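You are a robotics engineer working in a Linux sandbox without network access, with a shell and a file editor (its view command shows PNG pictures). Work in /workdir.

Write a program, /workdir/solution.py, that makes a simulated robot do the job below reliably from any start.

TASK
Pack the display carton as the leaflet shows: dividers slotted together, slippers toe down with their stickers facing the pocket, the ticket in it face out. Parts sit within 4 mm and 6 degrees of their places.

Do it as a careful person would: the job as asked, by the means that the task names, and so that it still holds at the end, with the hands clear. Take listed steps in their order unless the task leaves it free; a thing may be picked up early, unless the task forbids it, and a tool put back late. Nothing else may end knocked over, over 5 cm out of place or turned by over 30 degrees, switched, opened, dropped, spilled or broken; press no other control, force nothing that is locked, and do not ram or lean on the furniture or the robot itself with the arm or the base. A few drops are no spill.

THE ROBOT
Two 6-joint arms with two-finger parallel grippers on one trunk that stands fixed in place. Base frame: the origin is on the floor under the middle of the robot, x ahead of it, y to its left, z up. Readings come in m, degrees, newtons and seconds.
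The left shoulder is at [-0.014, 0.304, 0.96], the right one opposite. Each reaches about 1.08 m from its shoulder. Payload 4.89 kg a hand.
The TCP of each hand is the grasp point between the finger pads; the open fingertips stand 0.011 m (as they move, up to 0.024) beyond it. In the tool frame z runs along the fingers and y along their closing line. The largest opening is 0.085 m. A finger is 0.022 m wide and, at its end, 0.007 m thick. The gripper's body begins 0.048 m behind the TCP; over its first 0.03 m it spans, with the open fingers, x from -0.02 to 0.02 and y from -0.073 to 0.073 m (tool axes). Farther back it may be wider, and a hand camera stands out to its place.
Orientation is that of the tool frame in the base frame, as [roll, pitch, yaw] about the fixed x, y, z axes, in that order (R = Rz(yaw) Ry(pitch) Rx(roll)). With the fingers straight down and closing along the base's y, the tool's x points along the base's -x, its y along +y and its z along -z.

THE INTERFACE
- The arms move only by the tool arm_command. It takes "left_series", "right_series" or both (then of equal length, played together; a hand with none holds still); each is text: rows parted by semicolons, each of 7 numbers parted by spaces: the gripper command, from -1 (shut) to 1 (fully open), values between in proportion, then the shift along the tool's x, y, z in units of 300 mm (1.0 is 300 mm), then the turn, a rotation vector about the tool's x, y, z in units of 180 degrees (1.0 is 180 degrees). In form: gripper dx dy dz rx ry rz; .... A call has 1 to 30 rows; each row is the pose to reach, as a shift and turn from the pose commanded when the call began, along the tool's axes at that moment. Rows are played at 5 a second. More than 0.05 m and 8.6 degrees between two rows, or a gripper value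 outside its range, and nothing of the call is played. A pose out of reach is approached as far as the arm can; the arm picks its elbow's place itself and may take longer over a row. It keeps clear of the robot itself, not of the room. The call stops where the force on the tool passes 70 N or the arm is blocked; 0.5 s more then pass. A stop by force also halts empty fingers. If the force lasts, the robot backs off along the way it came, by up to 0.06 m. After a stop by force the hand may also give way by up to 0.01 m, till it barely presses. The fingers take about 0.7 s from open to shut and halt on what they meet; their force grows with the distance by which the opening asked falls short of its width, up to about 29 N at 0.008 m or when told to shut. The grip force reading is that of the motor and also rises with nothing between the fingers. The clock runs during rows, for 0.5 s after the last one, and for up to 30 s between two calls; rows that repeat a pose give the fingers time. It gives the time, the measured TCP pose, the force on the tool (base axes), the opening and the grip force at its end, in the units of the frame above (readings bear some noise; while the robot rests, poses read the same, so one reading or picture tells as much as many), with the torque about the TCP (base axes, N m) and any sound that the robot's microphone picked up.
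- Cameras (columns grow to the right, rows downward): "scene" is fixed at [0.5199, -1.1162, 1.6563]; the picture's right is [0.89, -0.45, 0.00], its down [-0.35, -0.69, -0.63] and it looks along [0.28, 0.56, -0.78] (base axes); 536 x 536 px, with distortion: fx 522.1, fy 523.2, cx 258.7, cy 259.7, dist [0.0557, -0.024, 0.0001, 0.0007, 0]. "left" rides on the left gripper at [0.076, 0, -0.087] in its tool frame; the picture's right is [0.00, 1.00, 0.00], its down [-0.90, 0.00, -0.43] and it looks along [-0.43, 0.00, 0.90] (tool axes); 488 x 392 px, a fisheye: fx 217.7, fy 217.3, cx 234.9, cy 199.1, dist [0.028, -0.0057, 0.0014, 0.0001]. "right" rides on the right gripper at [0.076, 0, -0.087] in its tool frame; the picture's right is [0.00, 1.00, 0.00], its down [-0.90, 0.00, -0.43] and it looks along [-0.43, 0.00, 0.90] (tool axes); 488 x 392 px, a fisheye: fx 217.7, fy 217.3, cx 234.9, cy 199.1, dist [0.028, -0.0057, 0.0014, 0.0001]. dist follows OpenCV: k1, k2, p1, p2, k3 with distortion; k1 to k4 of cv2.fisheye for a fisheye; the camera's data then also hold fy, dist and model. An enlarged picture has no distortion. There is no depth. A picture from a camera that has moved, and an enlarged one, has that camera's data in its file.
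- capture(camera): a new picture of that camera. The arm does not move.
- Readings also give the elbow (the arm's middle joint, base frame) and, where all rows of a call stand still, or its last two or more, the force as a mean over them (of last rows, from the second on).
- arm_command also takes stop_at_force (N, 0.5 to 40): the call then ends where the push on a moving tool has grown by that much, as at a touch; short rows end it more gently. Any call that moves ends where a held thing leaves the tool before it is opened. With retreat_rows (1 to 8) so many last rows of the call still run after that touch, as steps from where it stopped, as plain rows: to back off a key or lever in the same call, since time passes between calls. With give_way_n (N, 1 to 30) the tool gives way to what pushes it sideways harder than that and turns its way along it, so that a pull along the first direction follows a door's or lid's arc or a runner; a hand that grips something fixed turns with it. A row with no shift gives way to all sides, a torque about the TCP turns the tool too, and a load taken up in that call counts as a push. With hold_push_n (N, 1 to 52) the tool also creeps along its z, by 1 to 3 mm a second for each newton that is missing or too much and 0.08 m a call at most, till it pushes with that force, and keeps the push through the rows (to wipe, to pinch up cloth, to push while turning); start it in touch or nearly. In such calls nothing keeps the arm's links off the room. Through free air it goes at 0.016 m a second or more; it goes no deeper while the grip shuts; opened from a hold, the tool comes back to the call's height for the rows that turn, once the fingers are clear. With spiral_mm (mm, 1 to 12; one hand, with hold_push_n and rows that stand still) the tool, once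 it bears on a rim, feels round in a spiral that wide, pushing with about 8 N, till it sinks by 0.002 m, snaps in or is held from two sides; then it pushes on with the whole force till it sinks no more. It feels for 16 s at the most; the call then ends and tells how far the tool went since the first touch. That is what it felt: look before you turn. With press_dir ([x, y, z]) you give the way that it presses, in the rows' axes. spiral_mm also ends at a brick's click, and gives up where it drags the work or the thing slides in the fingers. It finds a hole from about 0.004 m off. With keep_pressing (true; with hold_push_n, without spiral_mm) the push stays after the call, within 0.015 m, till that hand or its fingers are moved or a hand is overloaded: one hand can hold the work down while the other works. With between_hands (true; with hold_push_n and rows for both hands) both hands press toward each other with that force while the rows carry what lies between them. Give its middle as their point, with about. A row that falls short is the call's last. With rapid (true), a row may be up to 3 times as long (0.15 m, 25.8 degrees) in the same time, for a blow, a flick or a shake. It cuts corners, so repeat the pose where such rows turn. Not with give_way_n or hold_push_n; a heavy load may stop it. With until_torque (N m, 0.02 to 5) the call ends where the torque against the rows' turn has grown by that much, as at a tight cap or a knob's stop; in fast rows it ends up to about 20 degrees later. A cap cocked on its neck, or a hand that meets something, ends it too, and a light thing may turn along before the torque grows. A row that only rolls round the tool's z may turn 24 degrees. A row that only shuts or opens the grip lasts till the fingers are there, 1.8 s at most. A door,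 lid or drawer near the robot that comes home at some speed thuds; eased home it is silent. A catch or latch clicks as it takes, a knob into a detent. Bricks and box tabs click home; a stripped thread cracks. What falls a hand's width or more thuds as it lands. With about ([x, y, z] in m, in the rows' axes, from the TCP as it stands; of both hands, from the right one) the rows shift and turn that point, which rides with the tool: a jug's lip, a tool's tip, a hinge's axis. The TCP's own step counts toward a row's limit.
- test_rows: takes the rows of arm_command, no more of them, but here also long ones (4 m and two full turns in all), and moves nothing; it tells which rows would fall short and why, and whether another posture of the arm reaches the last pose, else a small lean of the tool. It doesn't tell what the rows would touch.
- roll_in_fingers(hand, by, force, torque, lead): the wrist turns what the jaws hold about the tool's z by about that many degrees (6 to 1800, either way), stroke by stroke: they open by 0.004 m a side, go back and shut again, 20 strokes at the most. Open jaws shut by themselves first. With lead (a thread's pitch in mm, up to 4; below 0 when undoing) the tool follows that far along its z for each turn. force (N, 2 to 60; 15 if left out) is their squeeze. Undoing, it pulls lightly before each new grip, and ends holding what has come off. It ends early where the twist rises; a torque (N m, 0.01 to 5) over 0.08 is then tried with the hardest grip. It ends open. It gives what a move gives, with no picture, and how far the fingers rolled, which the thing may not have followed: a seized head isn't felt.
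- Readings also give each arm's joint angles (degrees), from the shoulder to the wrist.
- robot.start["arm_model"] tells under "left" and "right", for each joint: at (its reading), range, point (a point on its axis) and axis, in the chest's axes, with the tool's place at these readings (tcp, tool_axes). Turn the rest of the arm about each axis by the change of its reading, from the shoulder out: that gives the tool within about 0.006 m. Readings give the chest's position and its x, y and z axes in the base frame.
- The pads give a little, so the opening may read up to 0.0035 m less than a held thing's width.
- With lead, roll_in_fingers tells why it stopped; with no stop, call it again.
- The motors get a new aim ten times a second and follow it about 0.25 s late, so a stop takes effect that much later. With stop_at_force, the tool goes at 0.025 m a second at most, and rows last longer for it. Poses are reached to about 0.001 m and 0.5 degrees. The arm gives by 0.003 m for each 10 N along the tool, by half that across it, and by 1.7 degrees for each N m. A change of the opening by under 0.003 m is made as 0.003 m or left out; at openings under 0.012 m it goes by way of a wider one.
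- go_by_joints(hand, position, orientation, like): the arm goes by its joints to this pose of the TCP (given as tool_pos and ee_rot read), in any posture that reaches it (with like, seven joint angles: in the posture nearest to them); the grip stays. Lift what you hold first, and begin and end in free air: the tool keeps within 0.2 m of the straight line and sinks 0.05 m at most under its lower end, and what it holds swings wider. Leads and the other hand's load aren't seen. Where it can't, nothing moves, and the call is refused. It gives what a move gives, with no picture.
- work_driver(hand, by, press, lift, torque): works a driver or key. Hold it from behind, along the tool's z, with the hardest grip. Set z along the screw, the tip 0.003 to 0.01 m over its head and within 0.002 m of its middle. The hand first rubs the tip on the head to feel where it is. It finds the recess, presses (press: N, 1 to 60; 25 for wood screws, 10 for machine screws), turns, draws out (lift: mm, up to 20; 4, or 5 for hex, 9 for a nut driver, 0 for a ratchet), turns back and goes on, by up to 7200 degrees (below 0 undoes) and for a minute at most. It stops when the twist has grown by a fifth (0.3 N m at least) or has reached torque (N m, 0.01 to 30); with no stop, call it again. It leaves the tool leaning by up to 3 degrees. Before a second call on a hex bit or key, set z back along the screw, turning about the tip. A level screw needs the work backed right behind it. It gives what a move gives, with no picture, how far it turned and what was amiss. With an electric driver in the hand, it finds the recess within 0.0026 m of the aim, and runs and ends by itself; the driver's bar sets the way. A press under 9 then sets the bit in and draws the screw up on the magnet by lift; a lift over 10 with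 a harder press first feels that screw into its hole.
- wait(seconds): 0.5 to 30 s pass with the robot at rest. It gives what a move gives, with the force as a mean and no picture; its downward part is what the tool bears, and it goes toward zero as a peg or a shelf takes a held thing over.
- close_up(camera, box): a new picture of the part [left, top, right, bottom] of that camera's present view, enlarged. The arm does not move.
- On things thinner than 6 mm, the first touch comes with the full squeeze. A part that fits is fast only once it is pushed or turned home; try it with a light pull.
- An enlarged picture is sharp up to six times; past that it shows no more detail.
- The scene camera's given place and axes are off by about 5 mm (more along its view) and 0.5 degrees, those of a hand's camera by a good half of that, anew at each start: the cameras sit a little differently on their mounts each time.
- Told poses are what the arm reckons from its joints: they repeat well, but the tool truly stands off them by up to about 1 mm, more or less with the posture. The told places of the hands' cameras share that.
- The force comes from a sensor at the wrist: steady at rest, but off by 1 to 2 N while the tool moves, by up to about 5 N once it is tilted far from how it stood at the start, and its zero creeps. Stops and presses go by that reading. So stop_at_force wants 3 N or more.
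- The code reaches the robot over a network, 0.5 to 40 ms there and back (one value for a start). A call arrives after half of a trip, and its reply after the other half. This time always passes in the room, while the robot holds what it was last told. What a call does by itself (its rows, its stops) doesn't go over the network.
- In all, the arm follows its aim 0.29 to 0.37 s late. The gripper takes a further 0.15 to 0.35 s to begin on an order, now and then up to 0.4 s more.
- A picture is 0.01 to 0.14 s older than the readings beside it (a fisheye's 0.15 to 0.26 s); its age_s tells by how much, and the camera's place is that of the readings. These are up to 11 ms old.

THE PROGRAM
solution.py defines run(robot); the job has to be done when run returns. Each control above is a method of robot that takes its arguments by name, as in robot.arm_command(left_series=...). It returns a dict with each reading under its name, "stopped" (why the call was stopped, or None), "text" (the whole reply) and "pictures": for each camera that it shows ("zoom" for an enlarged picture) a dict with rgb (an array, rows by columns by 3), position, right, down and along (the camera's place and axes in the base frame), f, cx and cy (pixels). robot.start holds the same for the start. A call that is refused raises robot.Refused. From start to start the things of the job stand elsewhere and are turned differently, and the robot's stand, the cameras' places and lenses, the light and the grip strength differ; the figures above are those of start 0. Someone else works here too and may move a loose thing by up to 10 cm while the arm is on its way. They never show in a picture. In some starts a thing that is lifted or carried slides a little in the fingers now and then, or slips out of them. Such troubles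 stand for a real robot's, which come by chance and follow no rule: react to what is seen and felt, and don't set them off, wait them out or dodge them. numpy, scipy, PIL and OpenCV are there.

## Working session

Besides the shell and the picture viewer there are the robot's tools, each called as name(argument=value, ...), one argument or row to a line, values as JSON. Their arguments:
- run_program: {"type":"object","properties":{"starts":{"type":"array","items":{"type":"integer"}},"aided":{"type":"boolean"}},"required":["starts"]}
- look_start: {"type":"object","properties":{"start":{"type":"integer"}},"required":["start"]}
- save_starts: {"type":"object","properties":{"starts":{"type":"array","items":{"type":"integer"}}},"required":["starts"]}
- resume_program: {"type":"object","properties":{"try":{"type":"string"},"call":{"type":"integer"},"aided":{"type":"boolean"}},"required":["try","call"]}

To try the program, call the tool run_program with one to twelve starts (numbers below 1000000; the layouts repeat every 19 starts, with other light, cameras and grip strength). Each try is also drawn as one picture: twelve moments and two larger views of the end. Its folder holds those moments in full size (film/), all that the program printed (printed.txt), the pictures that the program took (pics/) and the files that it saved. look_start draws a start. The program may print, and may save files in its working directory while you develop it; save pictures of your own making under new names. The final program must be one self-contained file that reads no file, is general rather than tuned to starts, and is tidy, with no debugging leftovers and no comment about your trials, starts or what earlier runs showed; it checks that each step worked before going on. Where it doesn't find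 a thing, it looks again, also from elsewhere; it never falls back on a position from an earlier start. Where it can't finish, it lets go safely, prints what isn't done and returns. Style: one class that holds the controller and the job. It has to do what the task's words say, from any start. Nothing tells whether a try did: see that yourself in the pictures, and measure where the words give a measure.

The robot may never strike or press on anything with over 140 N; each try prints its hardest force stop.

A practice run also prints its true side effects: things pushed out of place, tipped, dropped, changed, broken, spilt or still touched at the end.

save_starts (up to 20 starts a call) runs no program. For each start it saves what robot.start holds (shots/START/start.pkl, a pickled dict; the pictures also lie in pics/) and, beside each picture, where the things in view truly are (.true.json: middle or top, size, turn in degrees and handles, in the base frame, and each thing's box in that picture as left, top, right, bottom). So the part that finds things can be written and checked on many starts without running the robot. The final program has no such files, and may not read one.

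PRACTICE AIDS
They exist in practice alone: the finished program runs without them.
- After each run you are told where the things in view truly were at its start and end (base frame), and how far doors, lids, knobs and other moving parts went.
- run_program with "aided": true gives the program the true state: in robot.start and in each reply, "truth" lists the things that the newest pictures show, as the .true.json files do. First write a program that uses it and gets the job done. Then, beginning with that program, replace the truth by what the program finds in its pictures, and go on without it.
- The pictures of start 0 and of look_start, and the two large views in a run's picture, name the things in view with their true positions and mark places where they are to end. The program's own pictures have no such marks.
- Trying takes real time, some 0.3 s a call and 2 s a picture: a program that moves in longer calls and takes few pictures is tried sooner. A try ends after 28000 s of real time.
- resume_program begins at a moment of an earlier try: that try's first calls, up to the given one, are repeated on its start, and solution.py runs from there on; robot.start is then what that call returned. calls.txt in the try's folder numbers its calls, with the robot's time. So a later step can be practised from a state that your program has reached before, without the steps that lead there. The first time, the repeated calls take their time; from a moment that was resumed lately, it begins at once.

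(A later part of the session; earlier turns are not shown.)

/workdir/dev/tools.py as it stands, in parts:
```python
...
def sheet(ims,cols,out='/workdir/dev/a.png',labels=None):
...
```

View /workdir/dev/a.png

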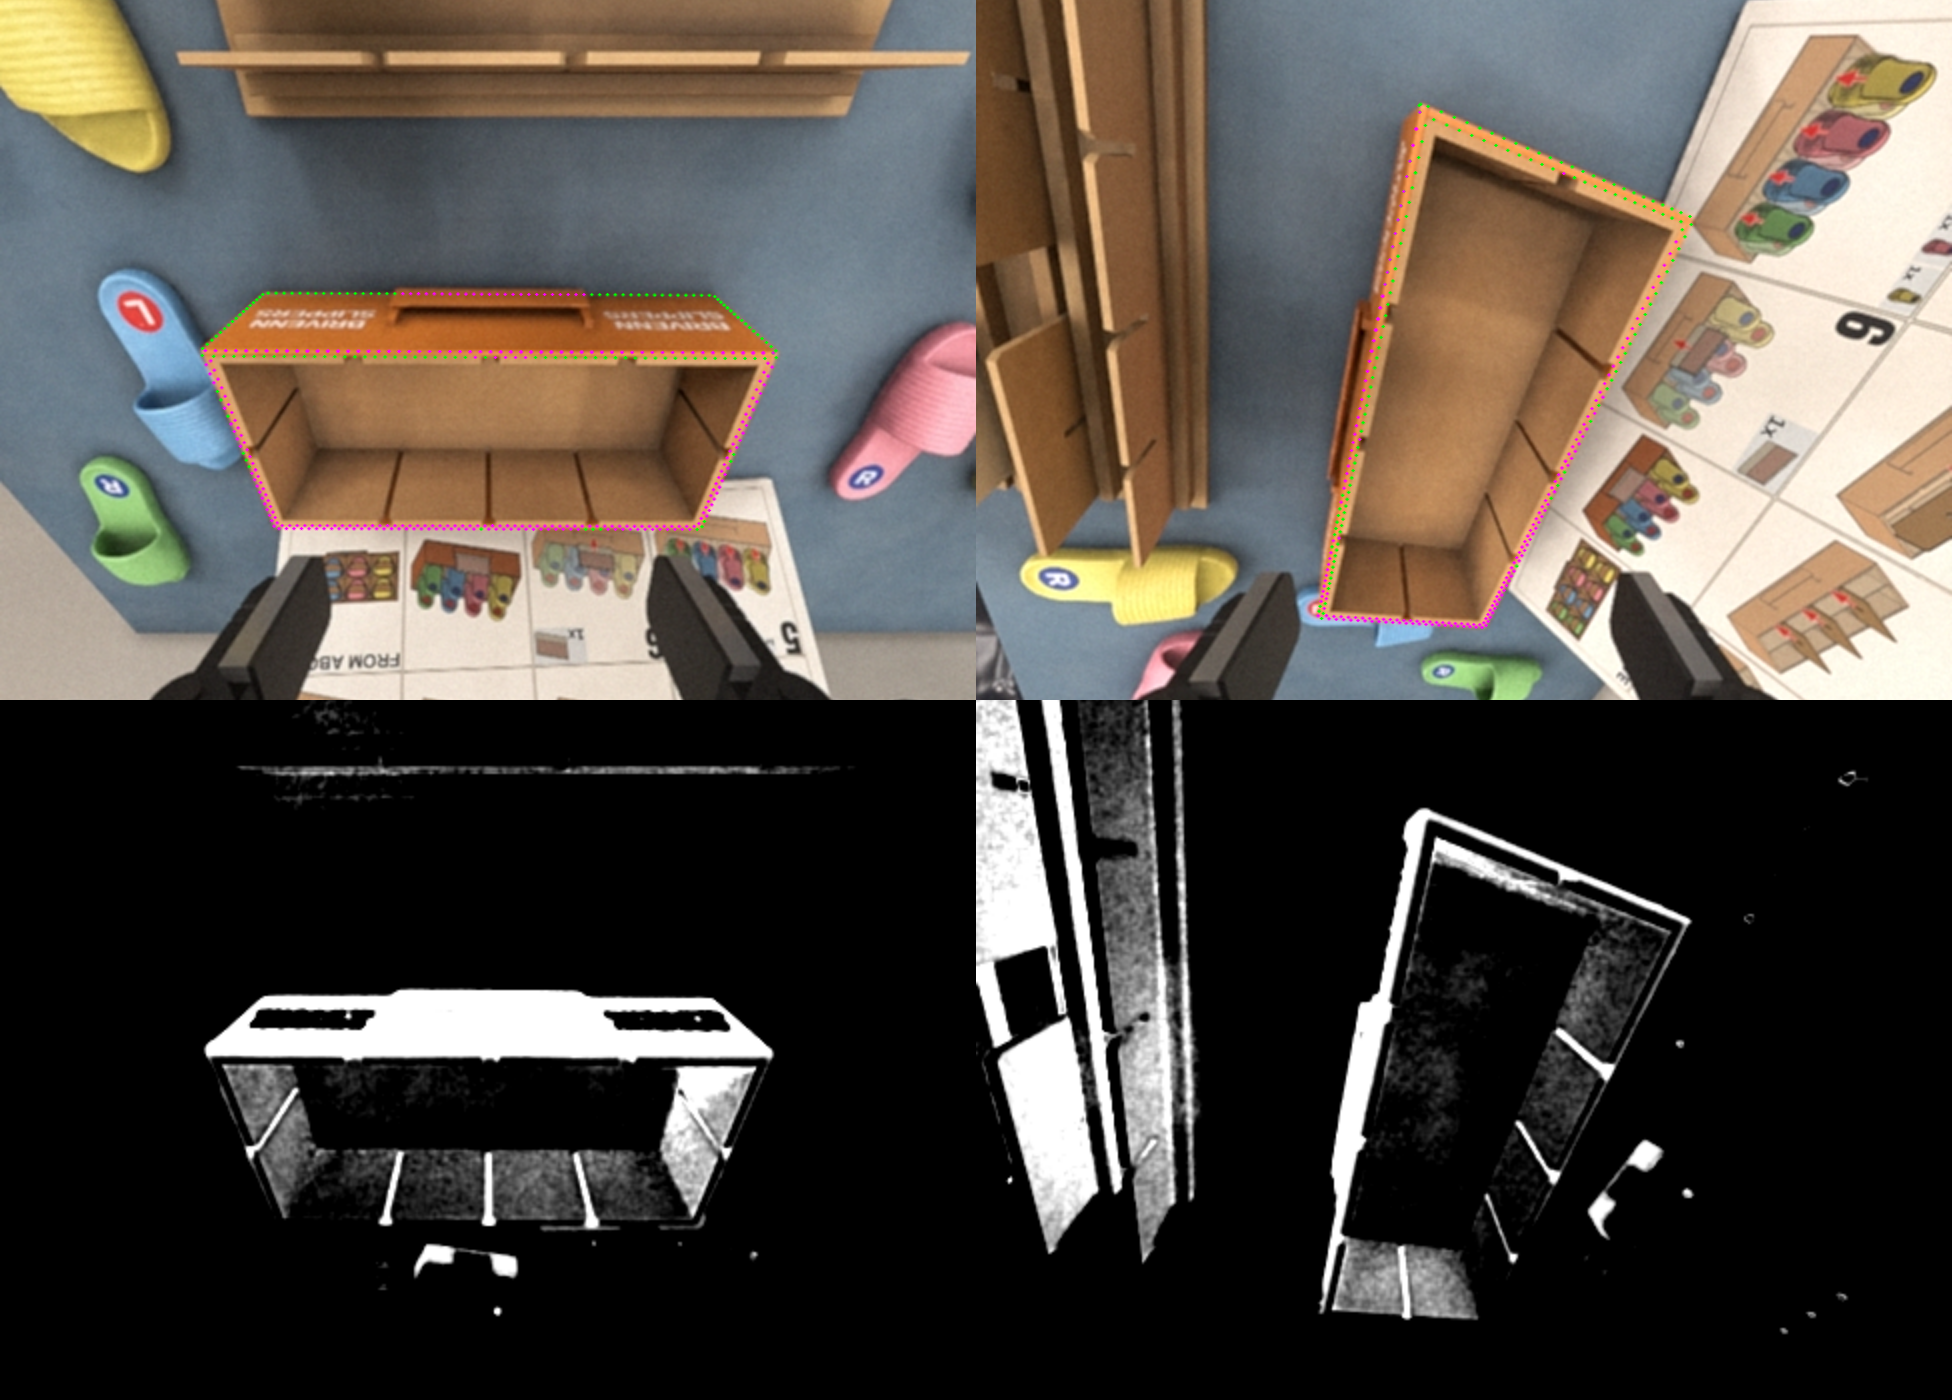

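```bash
cd /workdir && ls && ls runs dev src && cat src/p0_head.py src/p1_geo.py src/p3_vision.py
```

```text
dev
pics
runs
shots
solution.py
src
start0
dev:
a.png
b.png
base.py
cal2.pkl
e1.py
e2.py
e3.py
e4.py
e5.py
m0.png
m1.png
m2.png
mont.py
t1.py
t2.py
t3.py
tools.py

runs:
002_start16
003_start2
004_start2
005_start2
006_start2
007_start2
008_start2
009_start0
009_start1
009_start3
009_start5
010_start21
010_start3

src:
p0_head.py
p1_geo.py
p3_vision.py
import itertools

import cv2
import numpy as np
from scipy import ndimage
from scipy.spatial.transform import Rotation

# ---------------------------------------------------------------- geometry

def unit(v):
    v = np.asarray(v, float)
    return v / (np.linalg.norm(v, axis=-1, keepdims=True) + 1e-12)


def turn(axes, degrees):
    return Rotation.from_euler(axes, degrees, degrees=True).as_matrix()


def from_vector(v):
    return cv2.Rodrigues(np.array(v, float))[0]


def to_vector(R):
    return Rotation.from_matrix(R).as_rotvec()


def pose(p=(0, 0, 0), R=np.eye(3)):
    T = np.eye(4)
    T[:3, :3], T[:3, 3] = R, p
    return T


def inverse(T):
    return pose(-T[:3, :3].T @ T[:3, 3], T[:3, :3].T)


def apply(T, points):
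    return np.asarray(points, float) @ T[:3, :3].T + T[:3, 3]


def raised(T, height):
    return pose((0, 0, height)) @ T


def backed(tool, distance):
    return tool @ pose((0, 0, -distance))


def nudge(x):
    """The pose for a shift (m) and a rotation vector (degrees)."""
    return pose(x[:3], from_vector(np.radians(x[3:6])))


def blend(A, B, share):
    swing = from_vector(share * to_vector(A[:3, :3].T @ B[:3, :3]))
    return pose(A[:3, 3] + share * (B[:3, 3] - A[:3, 3]), A[:3, :3] @ swing)


def apart(A, B):
    """Distance (m) and angle (degrees) between two poses."""
    cosine = (np.sum(A[:3, :3] * B[:3, :3]) - 1) / 2
    return np.linalg.norm(A[:3, 3] - B[:3, 3]), np.degrees(np.arccos(np.clip(cosine, -1, 1)))


def heading(v):
    return np.degrees(np.arctan2(v[1], v[0]))


def corners(low, high):
    return np.array(list(itertools.product(*zip(low, high))), float)

# ---------------------------------------------------------------- pictures

def project(picture, points):
    seen = apply(inverse(picture["pose"]), points)
    return seen[..., :2] / np.maximum(seen[..., 2:], 1e-3) * picture["f"] + picture["centre"]


def on_plane(picture, pixels, height):
    """Where the pixels' rays meet a level plane."""
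    flat = (np.asarray(pixels, float) - picture["centre"]) / picture["f"]
    rays = np.concatenate([flat, np.ones_like(flat[..., :1])], -1) @ picture["pose"][:3, :3].T
    eye = picture["pose"][:3, 3]
    return eye + rays * (height - eye[2]) / np.minimum(rays[..., 2:], -1e-3)


def sample(image, pixels):
    grid = np.clip(np.asarray(pixels, np.float32), -9, 9999)
    if grid.ndim == 2:
        return sample(image, grid[None])[0]
    return cv2.remap(image, grid, None, cv2.INTER_LINEAR)


def ramp(x, zero, one):
    return np.clip((x - zero) / (one - zero), 0, 1)


def colour_map(picture, colour):
    """For each pixel, how well (0 to 1) it fits one of the named colours."""
    maps = picture.setdefault("maps", {})
    if colour not in maps:
        smooth = cv2.GaussianBlur(picture["rgb"], (0, 0), 0.7)
        hue, saturation, value = cv2.split(cv2.cvtColor(smooth, cv2.COLOR_RGB2HSV))
        middle, span, least = COLOURS[colour]
        off = np.abs((hue - middle + 180) % 360 - 180)
        fit = ramp(off, span + 3, span - 3) * ramp(saturation, least - 0.05, least + 0.05)
        maps[colour] = (fit * ramp(value, 0.12, 0.2)).astype(np.float32)
    return maps[colour]


def in_view(picture, pixels, border=4):
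    size = np.array(picture["rgb"].shape[1::-1])
    return np.all((pixels > border) & (pixels < size - 1 - border), axis=-1)


def depth_inside(hull, pixels):
    """How far the pixels lie inside a convex polygon; below 0 is outside."""
    along = unit(np.roll(hull, -1, 0) - hull)
    outward = np.c_[along[:, 1], -along[:, 0]]
    return np.min(np.sum(outward * hull, 1) - pixels @ outward.T, axis=1)


def hull_order(pixels):
    return cv2.convexHull(pixels.astype(np.float32), returnPoints=False).ravel()


def silhouette(solids, T, picture):
    """Points (thing's frame) and outward picture normals on the outline of convex solids."""
    flats = [project(picture, apply(T, solid)) for solid in solids]
    orders = [hull_order(flat) for flat in flats]
    hulls = [flat[order] for flat, order in zip(flats, orders)]
    points, normals = [], []
    for solid, order, hull in zip(solids, orders, hulls):
        sides = np.roll(hull, -1, 0) - hull
        ends = np.r_[0, np.cumsum(np.linalg.norm(sides, axis=1))]
        where = np.interp(np.linspace(0, ends[-1], 70, endpoint=False), ends, np.arange(len(ends)))
        side, share = where.astype(int), (where % 1)[:, None]
        pixels = hull[side] + share * sides[side]
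        outward = unit(np.c_[sides[side, 1], -sides[side, 0]])
        free = np.all([depth_inside(other, pixels + outward) < 0 for other in hulls], axis=0)
        ring = solid[order]
        points.append((ring[side] + share * (np.roll(ring, -1, 0) - ring)[side])[free])
        normals.append(outward[free])
    return np.vstack(points), np.vstack(normals)


def face_edges(rims, T, picture):
    """Points (thing's frame) and outward picture normals on the rims of the faces in view."""
    points, along, outward, facing = rims.transpose(1, 0, 2)
    pixels = project(picture, apply(T, points))
    tangent = unit(project(picture, apply(T, points + 1e-4 * along)) - pixels)
    normals = np.c_[tangent[:, 1], -tangent[:, 0]]
    away = project(picture, apply(T, points + 1e-4 * outward)) - pixels
    normals *= np.sign(np.sum(normals * away, 1))[:, None]
    sight = unit(apply(inverse(T), picture["pose"][:3, 3]) - points)
    shown = np.sum(sight * facing, 1) > 0.08
    return points[shown], normals[shown]


def hidden(eye, points, boxes):
    """Which of the points lie behind one of the boxes (pose, low, high)."""
    behind = np.zeros(len(points), bool)
    for T, low, high in boxes:
        start = apply(inverse(T), eye)
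        way = apply(inverse(T), points) - start + 1e-12
        a, b = (low - start) / way, (high - start) / way
        enter, leave = np.minimum(a, b).max(1), np.maximum(a, b).min(1)
        behind |= (enter < leave) & (leave > 0) & (enter < 0.98)
    return behind


def visible_edges(model, T, picture, screens=()):
    if "rims" in model:
        points, normals = face_edges(model["rims"], T, picture)
    else:
        points, normals = silhouette(model["solids"], T, picture)
    pixels = project(picture, apply(T, points))
    shown = in_view(picture, pixels) & ~hidden(picture["pose"][:3, 3], apply(T, points),
                                              [*picture["hand"], *screens])
    return points[shown], normals[shown], pixels[shown]


def match_edges(model, T, picture, reach, screens=()):
    """Looks across each visible edge of the model, up to reach (m), for that edge in the picture.

    Gives the model's points, their normals, the pixels found, the size of a pixel and a weight."""
    points, normals, pixels = visible_edges(model, T, picture, screens)
    if not len(points):
        return points, normals, pixels, np.zeros(0), np.zeros(0)
    grain = apply(inverse(picture["pose"]) @ T, points)[:, 2] / picture["f"]
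    limit = np.clip(reach / grain, 2.5, 60)[:, None]
    steps = np.arange(-int(limit.max()) - 4, int(limit.max()) + 5)
    lines = pixels[:, None] + steps[None, :, None] * normals[:, None]
    sideways = normals[:, None, ::-1] * (1.2, -1.2)
    colours = sum(sample(picture["rgb"], lines + k * sideways) for k in (-1, 0, 1)) / 3
    slope = np.linalg.norm(ndimage.gaussian_filter1d(colours, 0.8, axis=1, order=1), axis=2)
    peaks = (slope >= ndimage.maximum_filter1d(slope, 3, axis=1)) & in_view(picture, lines, 3)
    strength = peaks * np.sqrt(ramp(slope, 0.008, 0.15))
    if "colour" in model:
        member = sample(colour_map(picture, model["colour"]), lines)
        strength *= ramp(ndimage.correlate1d(member, [0.3, 0.4, 0.3, 0, -0.3, -0.4, -0.3], axis=1), 0.1, 0.5)
    score = strength * np.exp(-(steps / limit) ** 2) * (np.abs(steps) <= limit)
    rows, best = np.arange(len(points)), np.clip(score.argmax(1), 1, len(steps) - 2)
    before, at, after = (slope[rows, best + k] for k in (-1, 0, 1))
    offset = steps[best] + np.clip((after - before) / (2 * (2 * at - before - after) + 1e-9), -0.5, 0.5)
    weight = ramp(strength[rows, best], 0.1, 0.4) * (score[rows, best] > 0)
    return points, normals, pixels + offset[:, None] * normals, grain, weight


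def fit(model, T, pictures, spread, reach=0.005, screens=(), camera_spread=np.zeros(6)):
    """Refines a pose, and a common correction of the cameras, on the edges in the pictures.

    spread tells how far (m, degrees; the thing's own axes) the pose may be off. Gives the pose,
    the share of the visible edges that were found where they belong, and the correction."""
    scale = np.r_[spread, camera_spread]
    free = np.flatnonzero(scale)

    def unpack(x):
        full = np.zeros(12)
        full[free] = x * scale[free]
        return T @ nudge(full[:6]), nudge(full[6:])

    def match(x, radius):
        thing, camera = unpack(x)
        return [match_edges(model, thing, {**p, "pose": p["pose"] @ camera}, radius, screens) for p in pictures]

    def misses(x, matches):
        thing, camera = unpack(x)
        return np.concatenate([
            np.sum(normals * (project({**p, "pose": p["pose"] @ camera}, apply(thing, points)) - found), 1)
            / np.hypot(0.5, model["tolerance"] / grain)
            for p, (points, normals, found, grain, _) in zip(pictures, matches)])

    x = np.zeros(len(free))
    for radius in np.geomspace(reach, min(reach, 0.0012), 5):
        matches = match(x, radius)
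        trust, grain = (np.concatenate([m[k] for m in matches]) for k in (4, 3))
        softness = np.maximum(0.3 * radius / np.hypot(0.5 * grain, model["tolerance"]), 1)
        for _ in range(3):
            miss = misses(x, matches)
            slopes = np.array([misses(x + 1e-3 * step, matches) - miss for step in np.eye(len(x))]) / 1e-3
            weight = 0.3 * trust / (1 + (miss / softness) ** 2)
            x -= np.linalg.solve((slopes * weight) @ slopes.T + np.eye(len(x)), slopes @ (weight * miss) + x)
    agreed = np.sum((trust > 0.2) & (np.abs(misses(x, matches)) < 2.2))
    thing, camera = unpack(x)
    return thing, agreed / max(len(trust), 25), camera
```

```bash
cd /workdir && cat dev/base.py && cat dev/e4.py && cat dev/tools.py && cat dev/t3.py
```

```text
import numpy as np, cv2, pickle, time
from scipy.spatial.transform import Rotation as Rot

def unit(v):
    v=np.asarray(v,float); return v/np.linalg.norm(v)
def pose(p=(0,0,0),R=None):
    T=np.eye(4); T[:3,3]=p
    if R is not None: T[:3,:3]=R
    return T
def rot(axis,deg):
    return Rot.from_euler(axis,deg,degrees=True).as_matrix()
def inv(T):
    return pose(-T[:3,:3].T@T[:3,3],T[:3,:3].T)
def apply(T,P):
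    return np.asarray(P,float)@T[:3,:3].T+T[:3,3]
def rotvec(R): return cv2.Rodrigues(np.ascontiguousarray(R))[0].ravel() if np.trace(R)<2.9999 else 0.5*np.array([R[2,1]-R[1,2],R[0,2]-R[2,0],R[1,0]-R[0,1]])
def rodr(v): return cv2.Rodrigues(np.asarray(v,float))[0]
def blend(A,B,s):
    return pose(A[:3,3]+s*(B[:3,3]-A[:3,3]),A[:3,:3]@rodr(s*rotvec(A[:3,:3].T@B[:3,:3])))
def gap(A,B):
    return np.linalg.norm(A[:3,3]-B[:3,3]),np.degrees(np.linalg.norm(rotvec(A[:3,:3].T@B[:3,:3])))
DOWN=np.diag([-1.,1,-1])
J=[0,1,3,4,5,6]
def arm_model(start,side):
    m=start['arm_model'][side]; c=np.array(start['chest position'])
    u,_,vt=np.linalg.svd(np.array(m['tool_axes']).T)
    return dict(at=np.array(m['at'])[J],range=np.array(m['range'])[J],point=np.array(m['point'])[J]+c,
      axis=np.array([unit(m['axis'][j]) for j in J]),tool=pose(np.array(m['tcp'])+c,u@vt))
def fk(m,q):
    T=np.eye(4); P=[];A=[]
    for p,a,d in zip(m['point'],m['axis'],np.radians(q-m['at'])):
        P.append(T[:3,:3]@p+T[:3,3]);A.append(T[:3,:3]@a)
        R=rodr(a*d); T=T@pose(p-R@p,R)
    return T@m['tool'],np.array(P),np.array(A)
def ik(m,G,q,n=30):
    q=np.array(q,float)
    for _ in range(n):
        T,P,A=fk(m,q)
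        e=np.r_[G[:3,3]-T[:3,3],0.3*rotvec(G[:3,:3]@T[:3,:3].T)]
        if np.abs(e).max()<1e-5: return q
        Jm=np.vstack([np.cross(A,T[:3,3]-P).T,0.3*A.T])
        d=np.degrees(np.linalg.solve(Jm.T@Jm+1e-6*np.eye(6),Jm.T@e))
        q+=d*min(1,25/np.abs(d).max()); q[2]=max(q[2],1)
    return None
CAM=pose([0.076,0,-0.0865],np.array([[0,1,0],[-0.9026,0,-0.4305],[-0.4305,0,0.9026]]).T)
def cam_pose(c):
    u,_,vt=np.linalg.svd(np.array([c['right'],c['down'],c['along']]).T)
    return pose(c['position'],u@vt)
def project(c,P,T=None):
    Q=apply(inv(cam_pose(c) if T is None else T),np.atleast_2d(P))
    k=c.get('dist'); model=c.get('model')
    if model=='fisheye':
        r=np.hypot(Q[:,0],Q[:,1])+1e-12; t=np.arctan2(r,Q[:,2]); t2=t*t
        xy=Q[:,:2]*(t*(1+t2*(k[0]+t2*(k[1]+t2*(k[2]+t2*k[3]))))/r)[:,None]
    else:
        xy=Q[:,:2]/Q[:,2:]
        if model=='radial':
            x,y=xy.T; r2=x*x+y*y; s=1+r2*(k[0]+r2*(k[1]+r2*k[4]))
            xy=np.c_[x*s+2*k[2]*x*y+k[3]*(r2+2*x*x),y*s+k[2]*(r2+2*y*y)+2*k[3]*x*y]
    return xy*[c['f'],c.get('fy',c['f'])]+[c['cx'],c['cy']]
class Dev:
    def __init__(s,robot):
        s.robot=robot; s.last=robot.start; s.m={h:arm_model(robot.start,h) for h in('left','right')}; s.g={'left':1,'right':1}; s.log=[]
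    def T(s,h='right'):
        return pose(s.last[h+'_tool_pos'],rot('xyz',s.last[h+'_ee_rot']))
    def q(s,h='right'): return np.array(s.last[h+'_joint angles'])[J]
    def play(s,poses,h='right',**kw):
        B=s.T(h)
        for i in range(0,len(poses),30):
            rows=[]
            for P in poses[i:i+30]:
                D=inv(B)@P
                rows.append(' '.join('%.6f'%v for v in np.r_[s.g[h],D[:3,3]/0.3,rotvec(D[:3,:3])/np.pi]))
            s.last=s.robot.arm_command(**{h+'_series':';'.join(rows)},**kw)
            B=P
            if s.last['stopped']: print('stopped',s.last['stopped']); break
        return s.last
    def move(s,G,h='right',step=0.04,turn=7,hold=0,**kw):
        A=s.T(h); d,a=gap(A,G); n=int(max(1,np.ceil(d/step),np.ceil(a/turn)))
        r=s.play([blend(A,G,(i+1)/n) for i in range(n)]+[G]*hold,h,**kw)
        E=s.T(h)
        print('t %.1f move'%r['t'],np.round(G[:3,3],4),'err',np.round((E[:3,3]-G[:3,3])*1000,1),'%.2f'%gap(E,G)[1],'F',r[h+'_force'],r[h+'_ft_torque'],'open',r[h+'_opening'],r[h+'_grasp_force'],s.q(h))
        return r
    def grip(s,w,h='right',n=1):
        s.g[h]=float(np.clip(w/0.0425-1,-1,1)); r=s.play([s.T(h)]*n,h)
        print('t %.1f grip'%r['t'],w,r[h+'_opening'],r[h+'_grasp_force'],r[h+'_force']); return r
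    def shot(s,cam,box=None,tag=''):
        r=s.robot.capture(camera=cam) if box is None else s.robot.close_up(camera=cam,box=[int(b) for b in box])
        c=dict(list(r['pictures'].values())[0]); c.update(cam=cam,tag=tag,tool=s.T('left' if cam=='left' else 'right'),truth=r.get('truth'),box=box)
        s.log.append(c); print('pic',len(s.log),tag,r['text'][:80],c['f'],c['cx'],c['cy'],c['rgb'].shape,c['along']); return c
    def save(s): pickle.dump(s.log,open('log.pkl','wb'))
def look_at(eye,at,down=(1,0,0)):
    z=unit(np.array(at)-eye); x=unit(np.cross(down,z))
    return pose(eye,np.array([x,np.cross(z,x),z]).T)@inv(CAM)
def zoom(d,cam,P,size,tag=''):
    c=dict(d.robot.start['pictures'][cam]) if cam in d.robot.start['pictures'] else d.lens[cam]
    T=None if cam=='scene' else d.T(cam)@CAM
    u,v=project(c,P,T)[0]; w=size/2; H,W=c['rgb'].shape[:2]
    u=np.clip(u,w,W-w); v=np.clip(v,w,H-w)
    return d.shot(cam,[u-w,v-w,u+w,v+w],tag)
def true_pose(t): return pose([t['centre'][0],t['centre'][1],t['foot_top_z'][0]],rot('z',t['yaw']))
def show(c,key):
    for t in c['truth']:
        if any(k in t['name'] for k in key.split()): print('   TRUE',t['name'],t['centre'],t['size'],t['yaw'],t['tilt'],t['foot_top_z'])
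def up(T,dz): return pose([0,0,dz])@T
def solve(m,G,q=None):
    best=None
    for q7 in (0,120,-120):
        s=ik(m,G,[-15,35,70,130,90,q7],60)
        if s is None: continue
        s[5]=(s[5]+180)%360-180
        if 0<s[4]<170: return s
def jmove(d,G,h='right',hold=2):
    m=d.m[h]; a=ik(m,d.T(h),d.q(h)); b=solve(m,G)
    print('jmove',a.round(),b.round())
    assert abs(b[5])<174
    n=1
    while True:
        P=[fk(m,a+(b-a)*i/n)[0] for i in range(n+1)]
        g=np.array([gap(P[i],P[i+1]) for i in range(n)])
        if g[:,0].max()<0.045 and g[:,1].max()<8: break
        n+=1
    d.play(P[1:]+[G]*hold,h)
def heel_grasp(a,y=-0.045,h=0.026,side=1):
    z=np.array([0,np.sin(np.radians(a)),-np.cos(np.radians(a))]); x=side*np.array([0,np.cos(np.radians(a)),np.sin(np.radians(a))])
    return pose([0,y,h],np.array([x,np.cross(z,x),z]).T)
class Dev2(Dev):
    aim=None
    def play(s,poses,h='right',**kw):
        B=s.T(h) if s.aim is None else s.aim
        for i in range(0,len(poses),30):
            rows=[]
            for P in poses[i:i+30]:
                D=inv(B)@P
                rows.append(' '.join('%.6f'%v for v in np.r_[s.g[h],D[:3,3]/0.3,rotvec(D[:3,:3])/np.pi]))
            s.last=s.robot.arm_command(**{h+'_series':';'.join(rows)},**kw)
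            A,B=B,P
            if s.last['stopped']:
                if 'line' in s.last['stopped']:
                    u=B[:3,3]-A[:3,3]; B=blend(A,B,(s.T()[:3,3]-A[:3,3])@u/(u@u))
                else: B=s.T()
                break
        s.aim=blend(B,s.T(),0.4) if s.T()[2,3]>0.9 else B
        return s.last
    def grip(s,w,h='right',n=1):
        s.g[h]=float(np.clip(w/0.0425-1,-1,1)); return s.play([s.T() if s.aim is None else s.aim]*n,h)
def run(robot):
    d=Dev2(robot)
    import io,contextlib,sys
    out=open('out.txt','w')
    tr={t['name']:t for t in robot.start['truth']}
    C=true_pose(tr['display carton'])@pose([0,0.004,0])
    k=int(round(tr['display carton']['centre'][0]*1000))
    def get(n): return [t for t in d.last['truth'] if t['name'].startswith(n)]
    def rep(tag,end=' | '):
        t=get('right yellow')[0]
        print(tag,np.round((apply(inv(C),t['centre'])-[-0.1035,-0.029,0.0795])*[-1000,1000,1000],1),t['yaw']-tr['display carton']['yaw']-180,t['tilt'],'h%.0f'%(np.ptp(t['foot_top_z'])*1000),'w%.0f'%(d.last['right_opening']*1000),file=out,end=end)
    with contextlib.redirect_stdout(io.StringIO()):
        d.g['right']=-0.4
        for t,G,H in [(tr['long divider'],pose([0,0,0.076],DOWN),pose([0,0,0.004])),(get('short')[0],pose([-0.025,0,0.076],DOWN),pose([-0.069,0,0.004],rot('z',90)))]:
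            L=true_pose(t); H=C@H@G
            jmove(d,up(L@G,0.08)); d.move(L@G,step=0.02); d.grip(0)
            d.move(up(L@G,0.10)); d.move(up(H,0.092)); d.move(up(H,0.088)); d.move(up(H,-0.005),stop_at_force=6)
            d.grip(0.025); d.move(up(H,0.1))
        S=true_pose(tr['right yellow toddler slipper']); G=heel_grasp(45,-0.05,0.027)
        d.g['right']=0.8
        jmove(d,up(S@G,0.2)); d.move(S@G@pose([0,0,-0.04])); d.move(S@G,step=0.02); d.grip(0); d.grip(0)
        d.move(up(S@G,0.22))
        G=heel_grasp(45,-0.053,0.027)
        def H(o,l): return C@pose([-0.1035-o,-0.029+0.026,0.004+0.0755],rot('y',-l)@np.array([[-1,0,0],[0,0,-1],[0,-1,0]]).T)@G
        jmove(d,up(H(0,0),0.13)); d.move(up(H(0,0),0.09))
        d.move(up(H(0,0),0.005),stop_at_force=6); rep('in')
        for o in (0.008,-0.008):
            d.move(up(H(o,0),0.005),step=0.002,hold=3); rep('side %s'%d.last['right_force'])
            d.move(up(H(0,0),0.005))
        print(get('display'),file=out)
        for o,l,slow in [(0.0025,0,0),(0.0025,0,1),(0.001,-2,0),(0.001,-2,1),(0,-3,0),(0,-3,1),(0,-4.5,0),(0,-4.5,1),(0.003,-2,0),(0,0,0)]:
            d.move(up(H(o,l),0.006),step=0.005)
            d.move(up(H(o,l),-0.004),step=0.002,stop_at_force=3); rep('o %.4f l %.1f slow %d'%(o,l,slow))
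            if slow:
                for w in (0.036,0.043,0.048): d.grip(w)
                rep('')
            d.grip(0.066,n=6); rep('free','\n')
            d.move(H(0.002,0))
            d.grip(0); d.move(up(H(0.002,0),0.006))
        print(get('display'),file=out)
import pickle,json,glob,sys,os
np.set_printoptions(precision=2,suppress=True,linewidth=170)
def mk(c,corr=np.eye(4)):
    u,_,vt=np.linalg.svd(np.array([c['right'],c['down'],c['along']]).T)
    return dict(rgb=c['rgb'].astype(np.float32)/255,f=c['f'],centre=np.array([c['cx'],c['cy']]),pose=pose(c['position'],u@vt)@corr,hand=[],maps={},tag=c.get('tag'),truth=c.get('truth'),tool=c.get('tool'))
def draw(pic,items,scale=2,reach=None):
    im=cv2.resize((pic['rgb']*255).astype(np.uint8),None,fx=scale,fy=scale,interpolation=cv2.INTER_CUBIC)
    for model,T in items:
        if isinstance(model,dict): px=visible_edges(model,T,pic)[2]
        else: px=project(pic,apply(T,model))
        ok=np.ones(len(px),bool)
        if reach and len(px):
            m=match_edges(model,T,pic,reach); ok=(m[4]>0.2)&(np.linalg.norm(m[2]-px,axis=1)<2.2*np.hypot(0.5,model['tolerance']/m[3]))
        for p,o in zip(px,ok): cv2.circle(im,tuple(np.round(((np.clip(p,-50,2000)+0.5)*scale-0.5)*16).astype(int).tolist()),16,(0,255,0) if o else (255,0,255),-1,cv2.LINE_AA,4)
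    return im
def sheet(ims,cols,out='/workdir/dev/a.png',labels=None):
    h=max(i.shape[0] for i in ims);w=max(i.shape[1] for i in ims)
    W=np.zeros((h*((len(ims)+cols-1)//cols),w*min(cols,len(ims)),3),np.uint8)
    for k,i in enumerate(ims):
        if i.dtype!=np.uint8: i=(np.clip(i,0,1)*255).astype(np.uint8)
        if i.ndim==2: i=np.dstack([i]*3)
        W[h*(k//cols):h*(k//cols)+i.shape[0],w*(k%cols):w*(k%cols)+i.shape[1]]=i
        if labels: cv2.putText(W,str(labels[k]),(w*(k%cols)+4,h*(k//cols)+14),0,0.5,(255,255,0),1,cv2.LINE_AA)
    cv2.imwrite(out,W[...,::-1])
for f in ('../src/p0_head.py','../src/p1_geo.py','../src/p3_vision.py','tools.py'): exec(open(f).read())
COLOURS={'orange':(22,14,0.58)}
def rim(polygon,spacing=0.005):
    polygon=np.asarray(polygon,float); sides=np.roll(polygon,-1,0)-polygon
    facing=unit(np.cross(polygon,sides).sum(0)); rows=[]
    for a,s in zip(polygon,sides):
        n=max(1,round(np.linalg.norm(s)/spacing))
        rows+=[[a+s*(k+0.5)/n,unit(s),np.cross(unit(s),facing),facing] for k in range(n)]
    return np.array(rows)
def carton(L=0.1435,W=0.0635,H=0.085,t=0.003):
    sq=np.array([[-1,-1],[1,-1],[1,1],[-1,1]])
    top=np.c_[sq*(L,W),[H]*4]; bot=top*(1,1,0)
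    inner=rim(np.c_[sq*(L-t,W-t),[H]*4]); inner[:,2]*=-1
    return dict(rims=np.vstack([rim(top),inner]+[rim([bot[i-1],bot[i],top[i],top[i-1]]) for i in range(4)]),colour='orange',tolerance=0.0002)
L=pickle.load(open('../runs/004_start2/log.pkl','rb'))
P=[mk(c) for c in L[:4]]
C0=pose([0.909,-0.4494,0.74],turn('z',-90))
if __name__=='__main__':
    for zs in (0.0,0.01):
        C,q,cam=fit(carton(),C0,P,[.01,.01,zs,0,0,3],0.006,camera_spread=[.003]*3+[.3]*3)
        print(C[:3,3]*1000,heading(C[:3,0]),q,cam[:3,3]*1000,np.degrees(to_vector(cam[:3,:3])))
        if zs==0: pickle.dump((C,cam),open('cal2.pkl','wb'))
    C,cam=pickle.load(open('cal2.pkl','rb'))
    P=[mk(c,cam) for c in L]
    for p in P[:4]+P[-1:]:
        D,q,_=fit(carton(),C,[p],[.01,.01,0.01,0,0,3],0.003); print((D[:3,3]-C[:3,3])*1000,heading(D[:3,0]),q)
    sheet([draw(p,[(carton(),C)],2,0.001)[100:800] for p in (P[0],P[1])]+[cv2.resize(colour_map(p,'orange'),None,fx=2,fy=2)[100:800] for p in (P[0],P[1])],2)
```

View /workdir/start0/pics/000_scene.png

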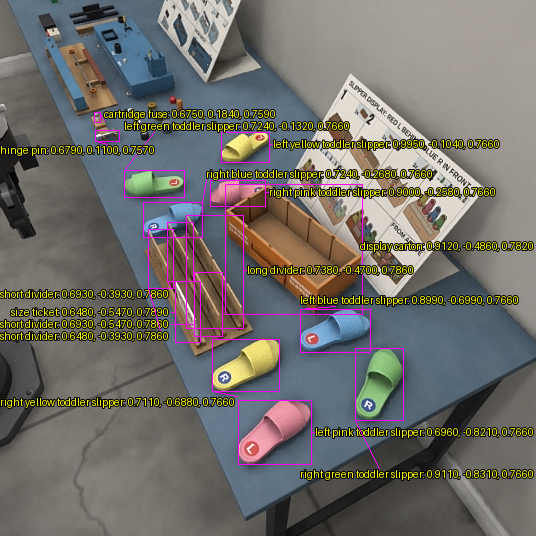

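```bash
cd /workdir/dev && cat > v1.py <<'E'
for f in ('../src/p0_head.py','../src/p1_geo.py','../src/p3_vision.py','tools.py'): exec(open(f).read())
L=pickle.load(open('../runs/005_start2/log.pkl','rb'))
print([(i,c['tag'],c['cam']) for i,c in enumerate(L)])
sheet([cv2.resize(c['rgb'],(380,380),interpolation=cv2.INTER_AREA) for c in L[:20]],5,labels=['%d %s'%(i,c['tag']) for i,c in enumerate(L)])
E
python3 v1.py
```

```text
[(0, '', 'scene'), (1, 'lp', 'right'), (2, 'lp', 'right'), (3, 'lp', 'right'), (4, 'lp', 'right'), (5, 'pre', 'right'), (6, 'held', 'right'), (7, 'lifted', 'right'), (8, 'lifted', 'scene'), (9, 'turn', 'scene'), (10, 'turn', 'scene'), (11, 'turn', 'scene'), (12, 'hover', 'right'), (13, 'hover', 'scene'), (14, 'in', 'scene'), (15, 'left', 'right'), (16, 'pre', 'right'), (17, 'held', 'right'), (18, 'lifted', 'right'), (19, 'lifted', 'scene'), (20, 'turn', 'scene'), (21, 'turn', 'scene'), (22, 'turn', 'scene'), (23, 'hover', 'right'), (24, 'hover', 'scene'), (25, 'in', 'scene'), (26, 'left', 'right'), (27, 'ticket', 'scene'), (28, 'hover', 'right'), (29, 'ticket', 'scene'), (30, 'ticket in', 'scene')]
```

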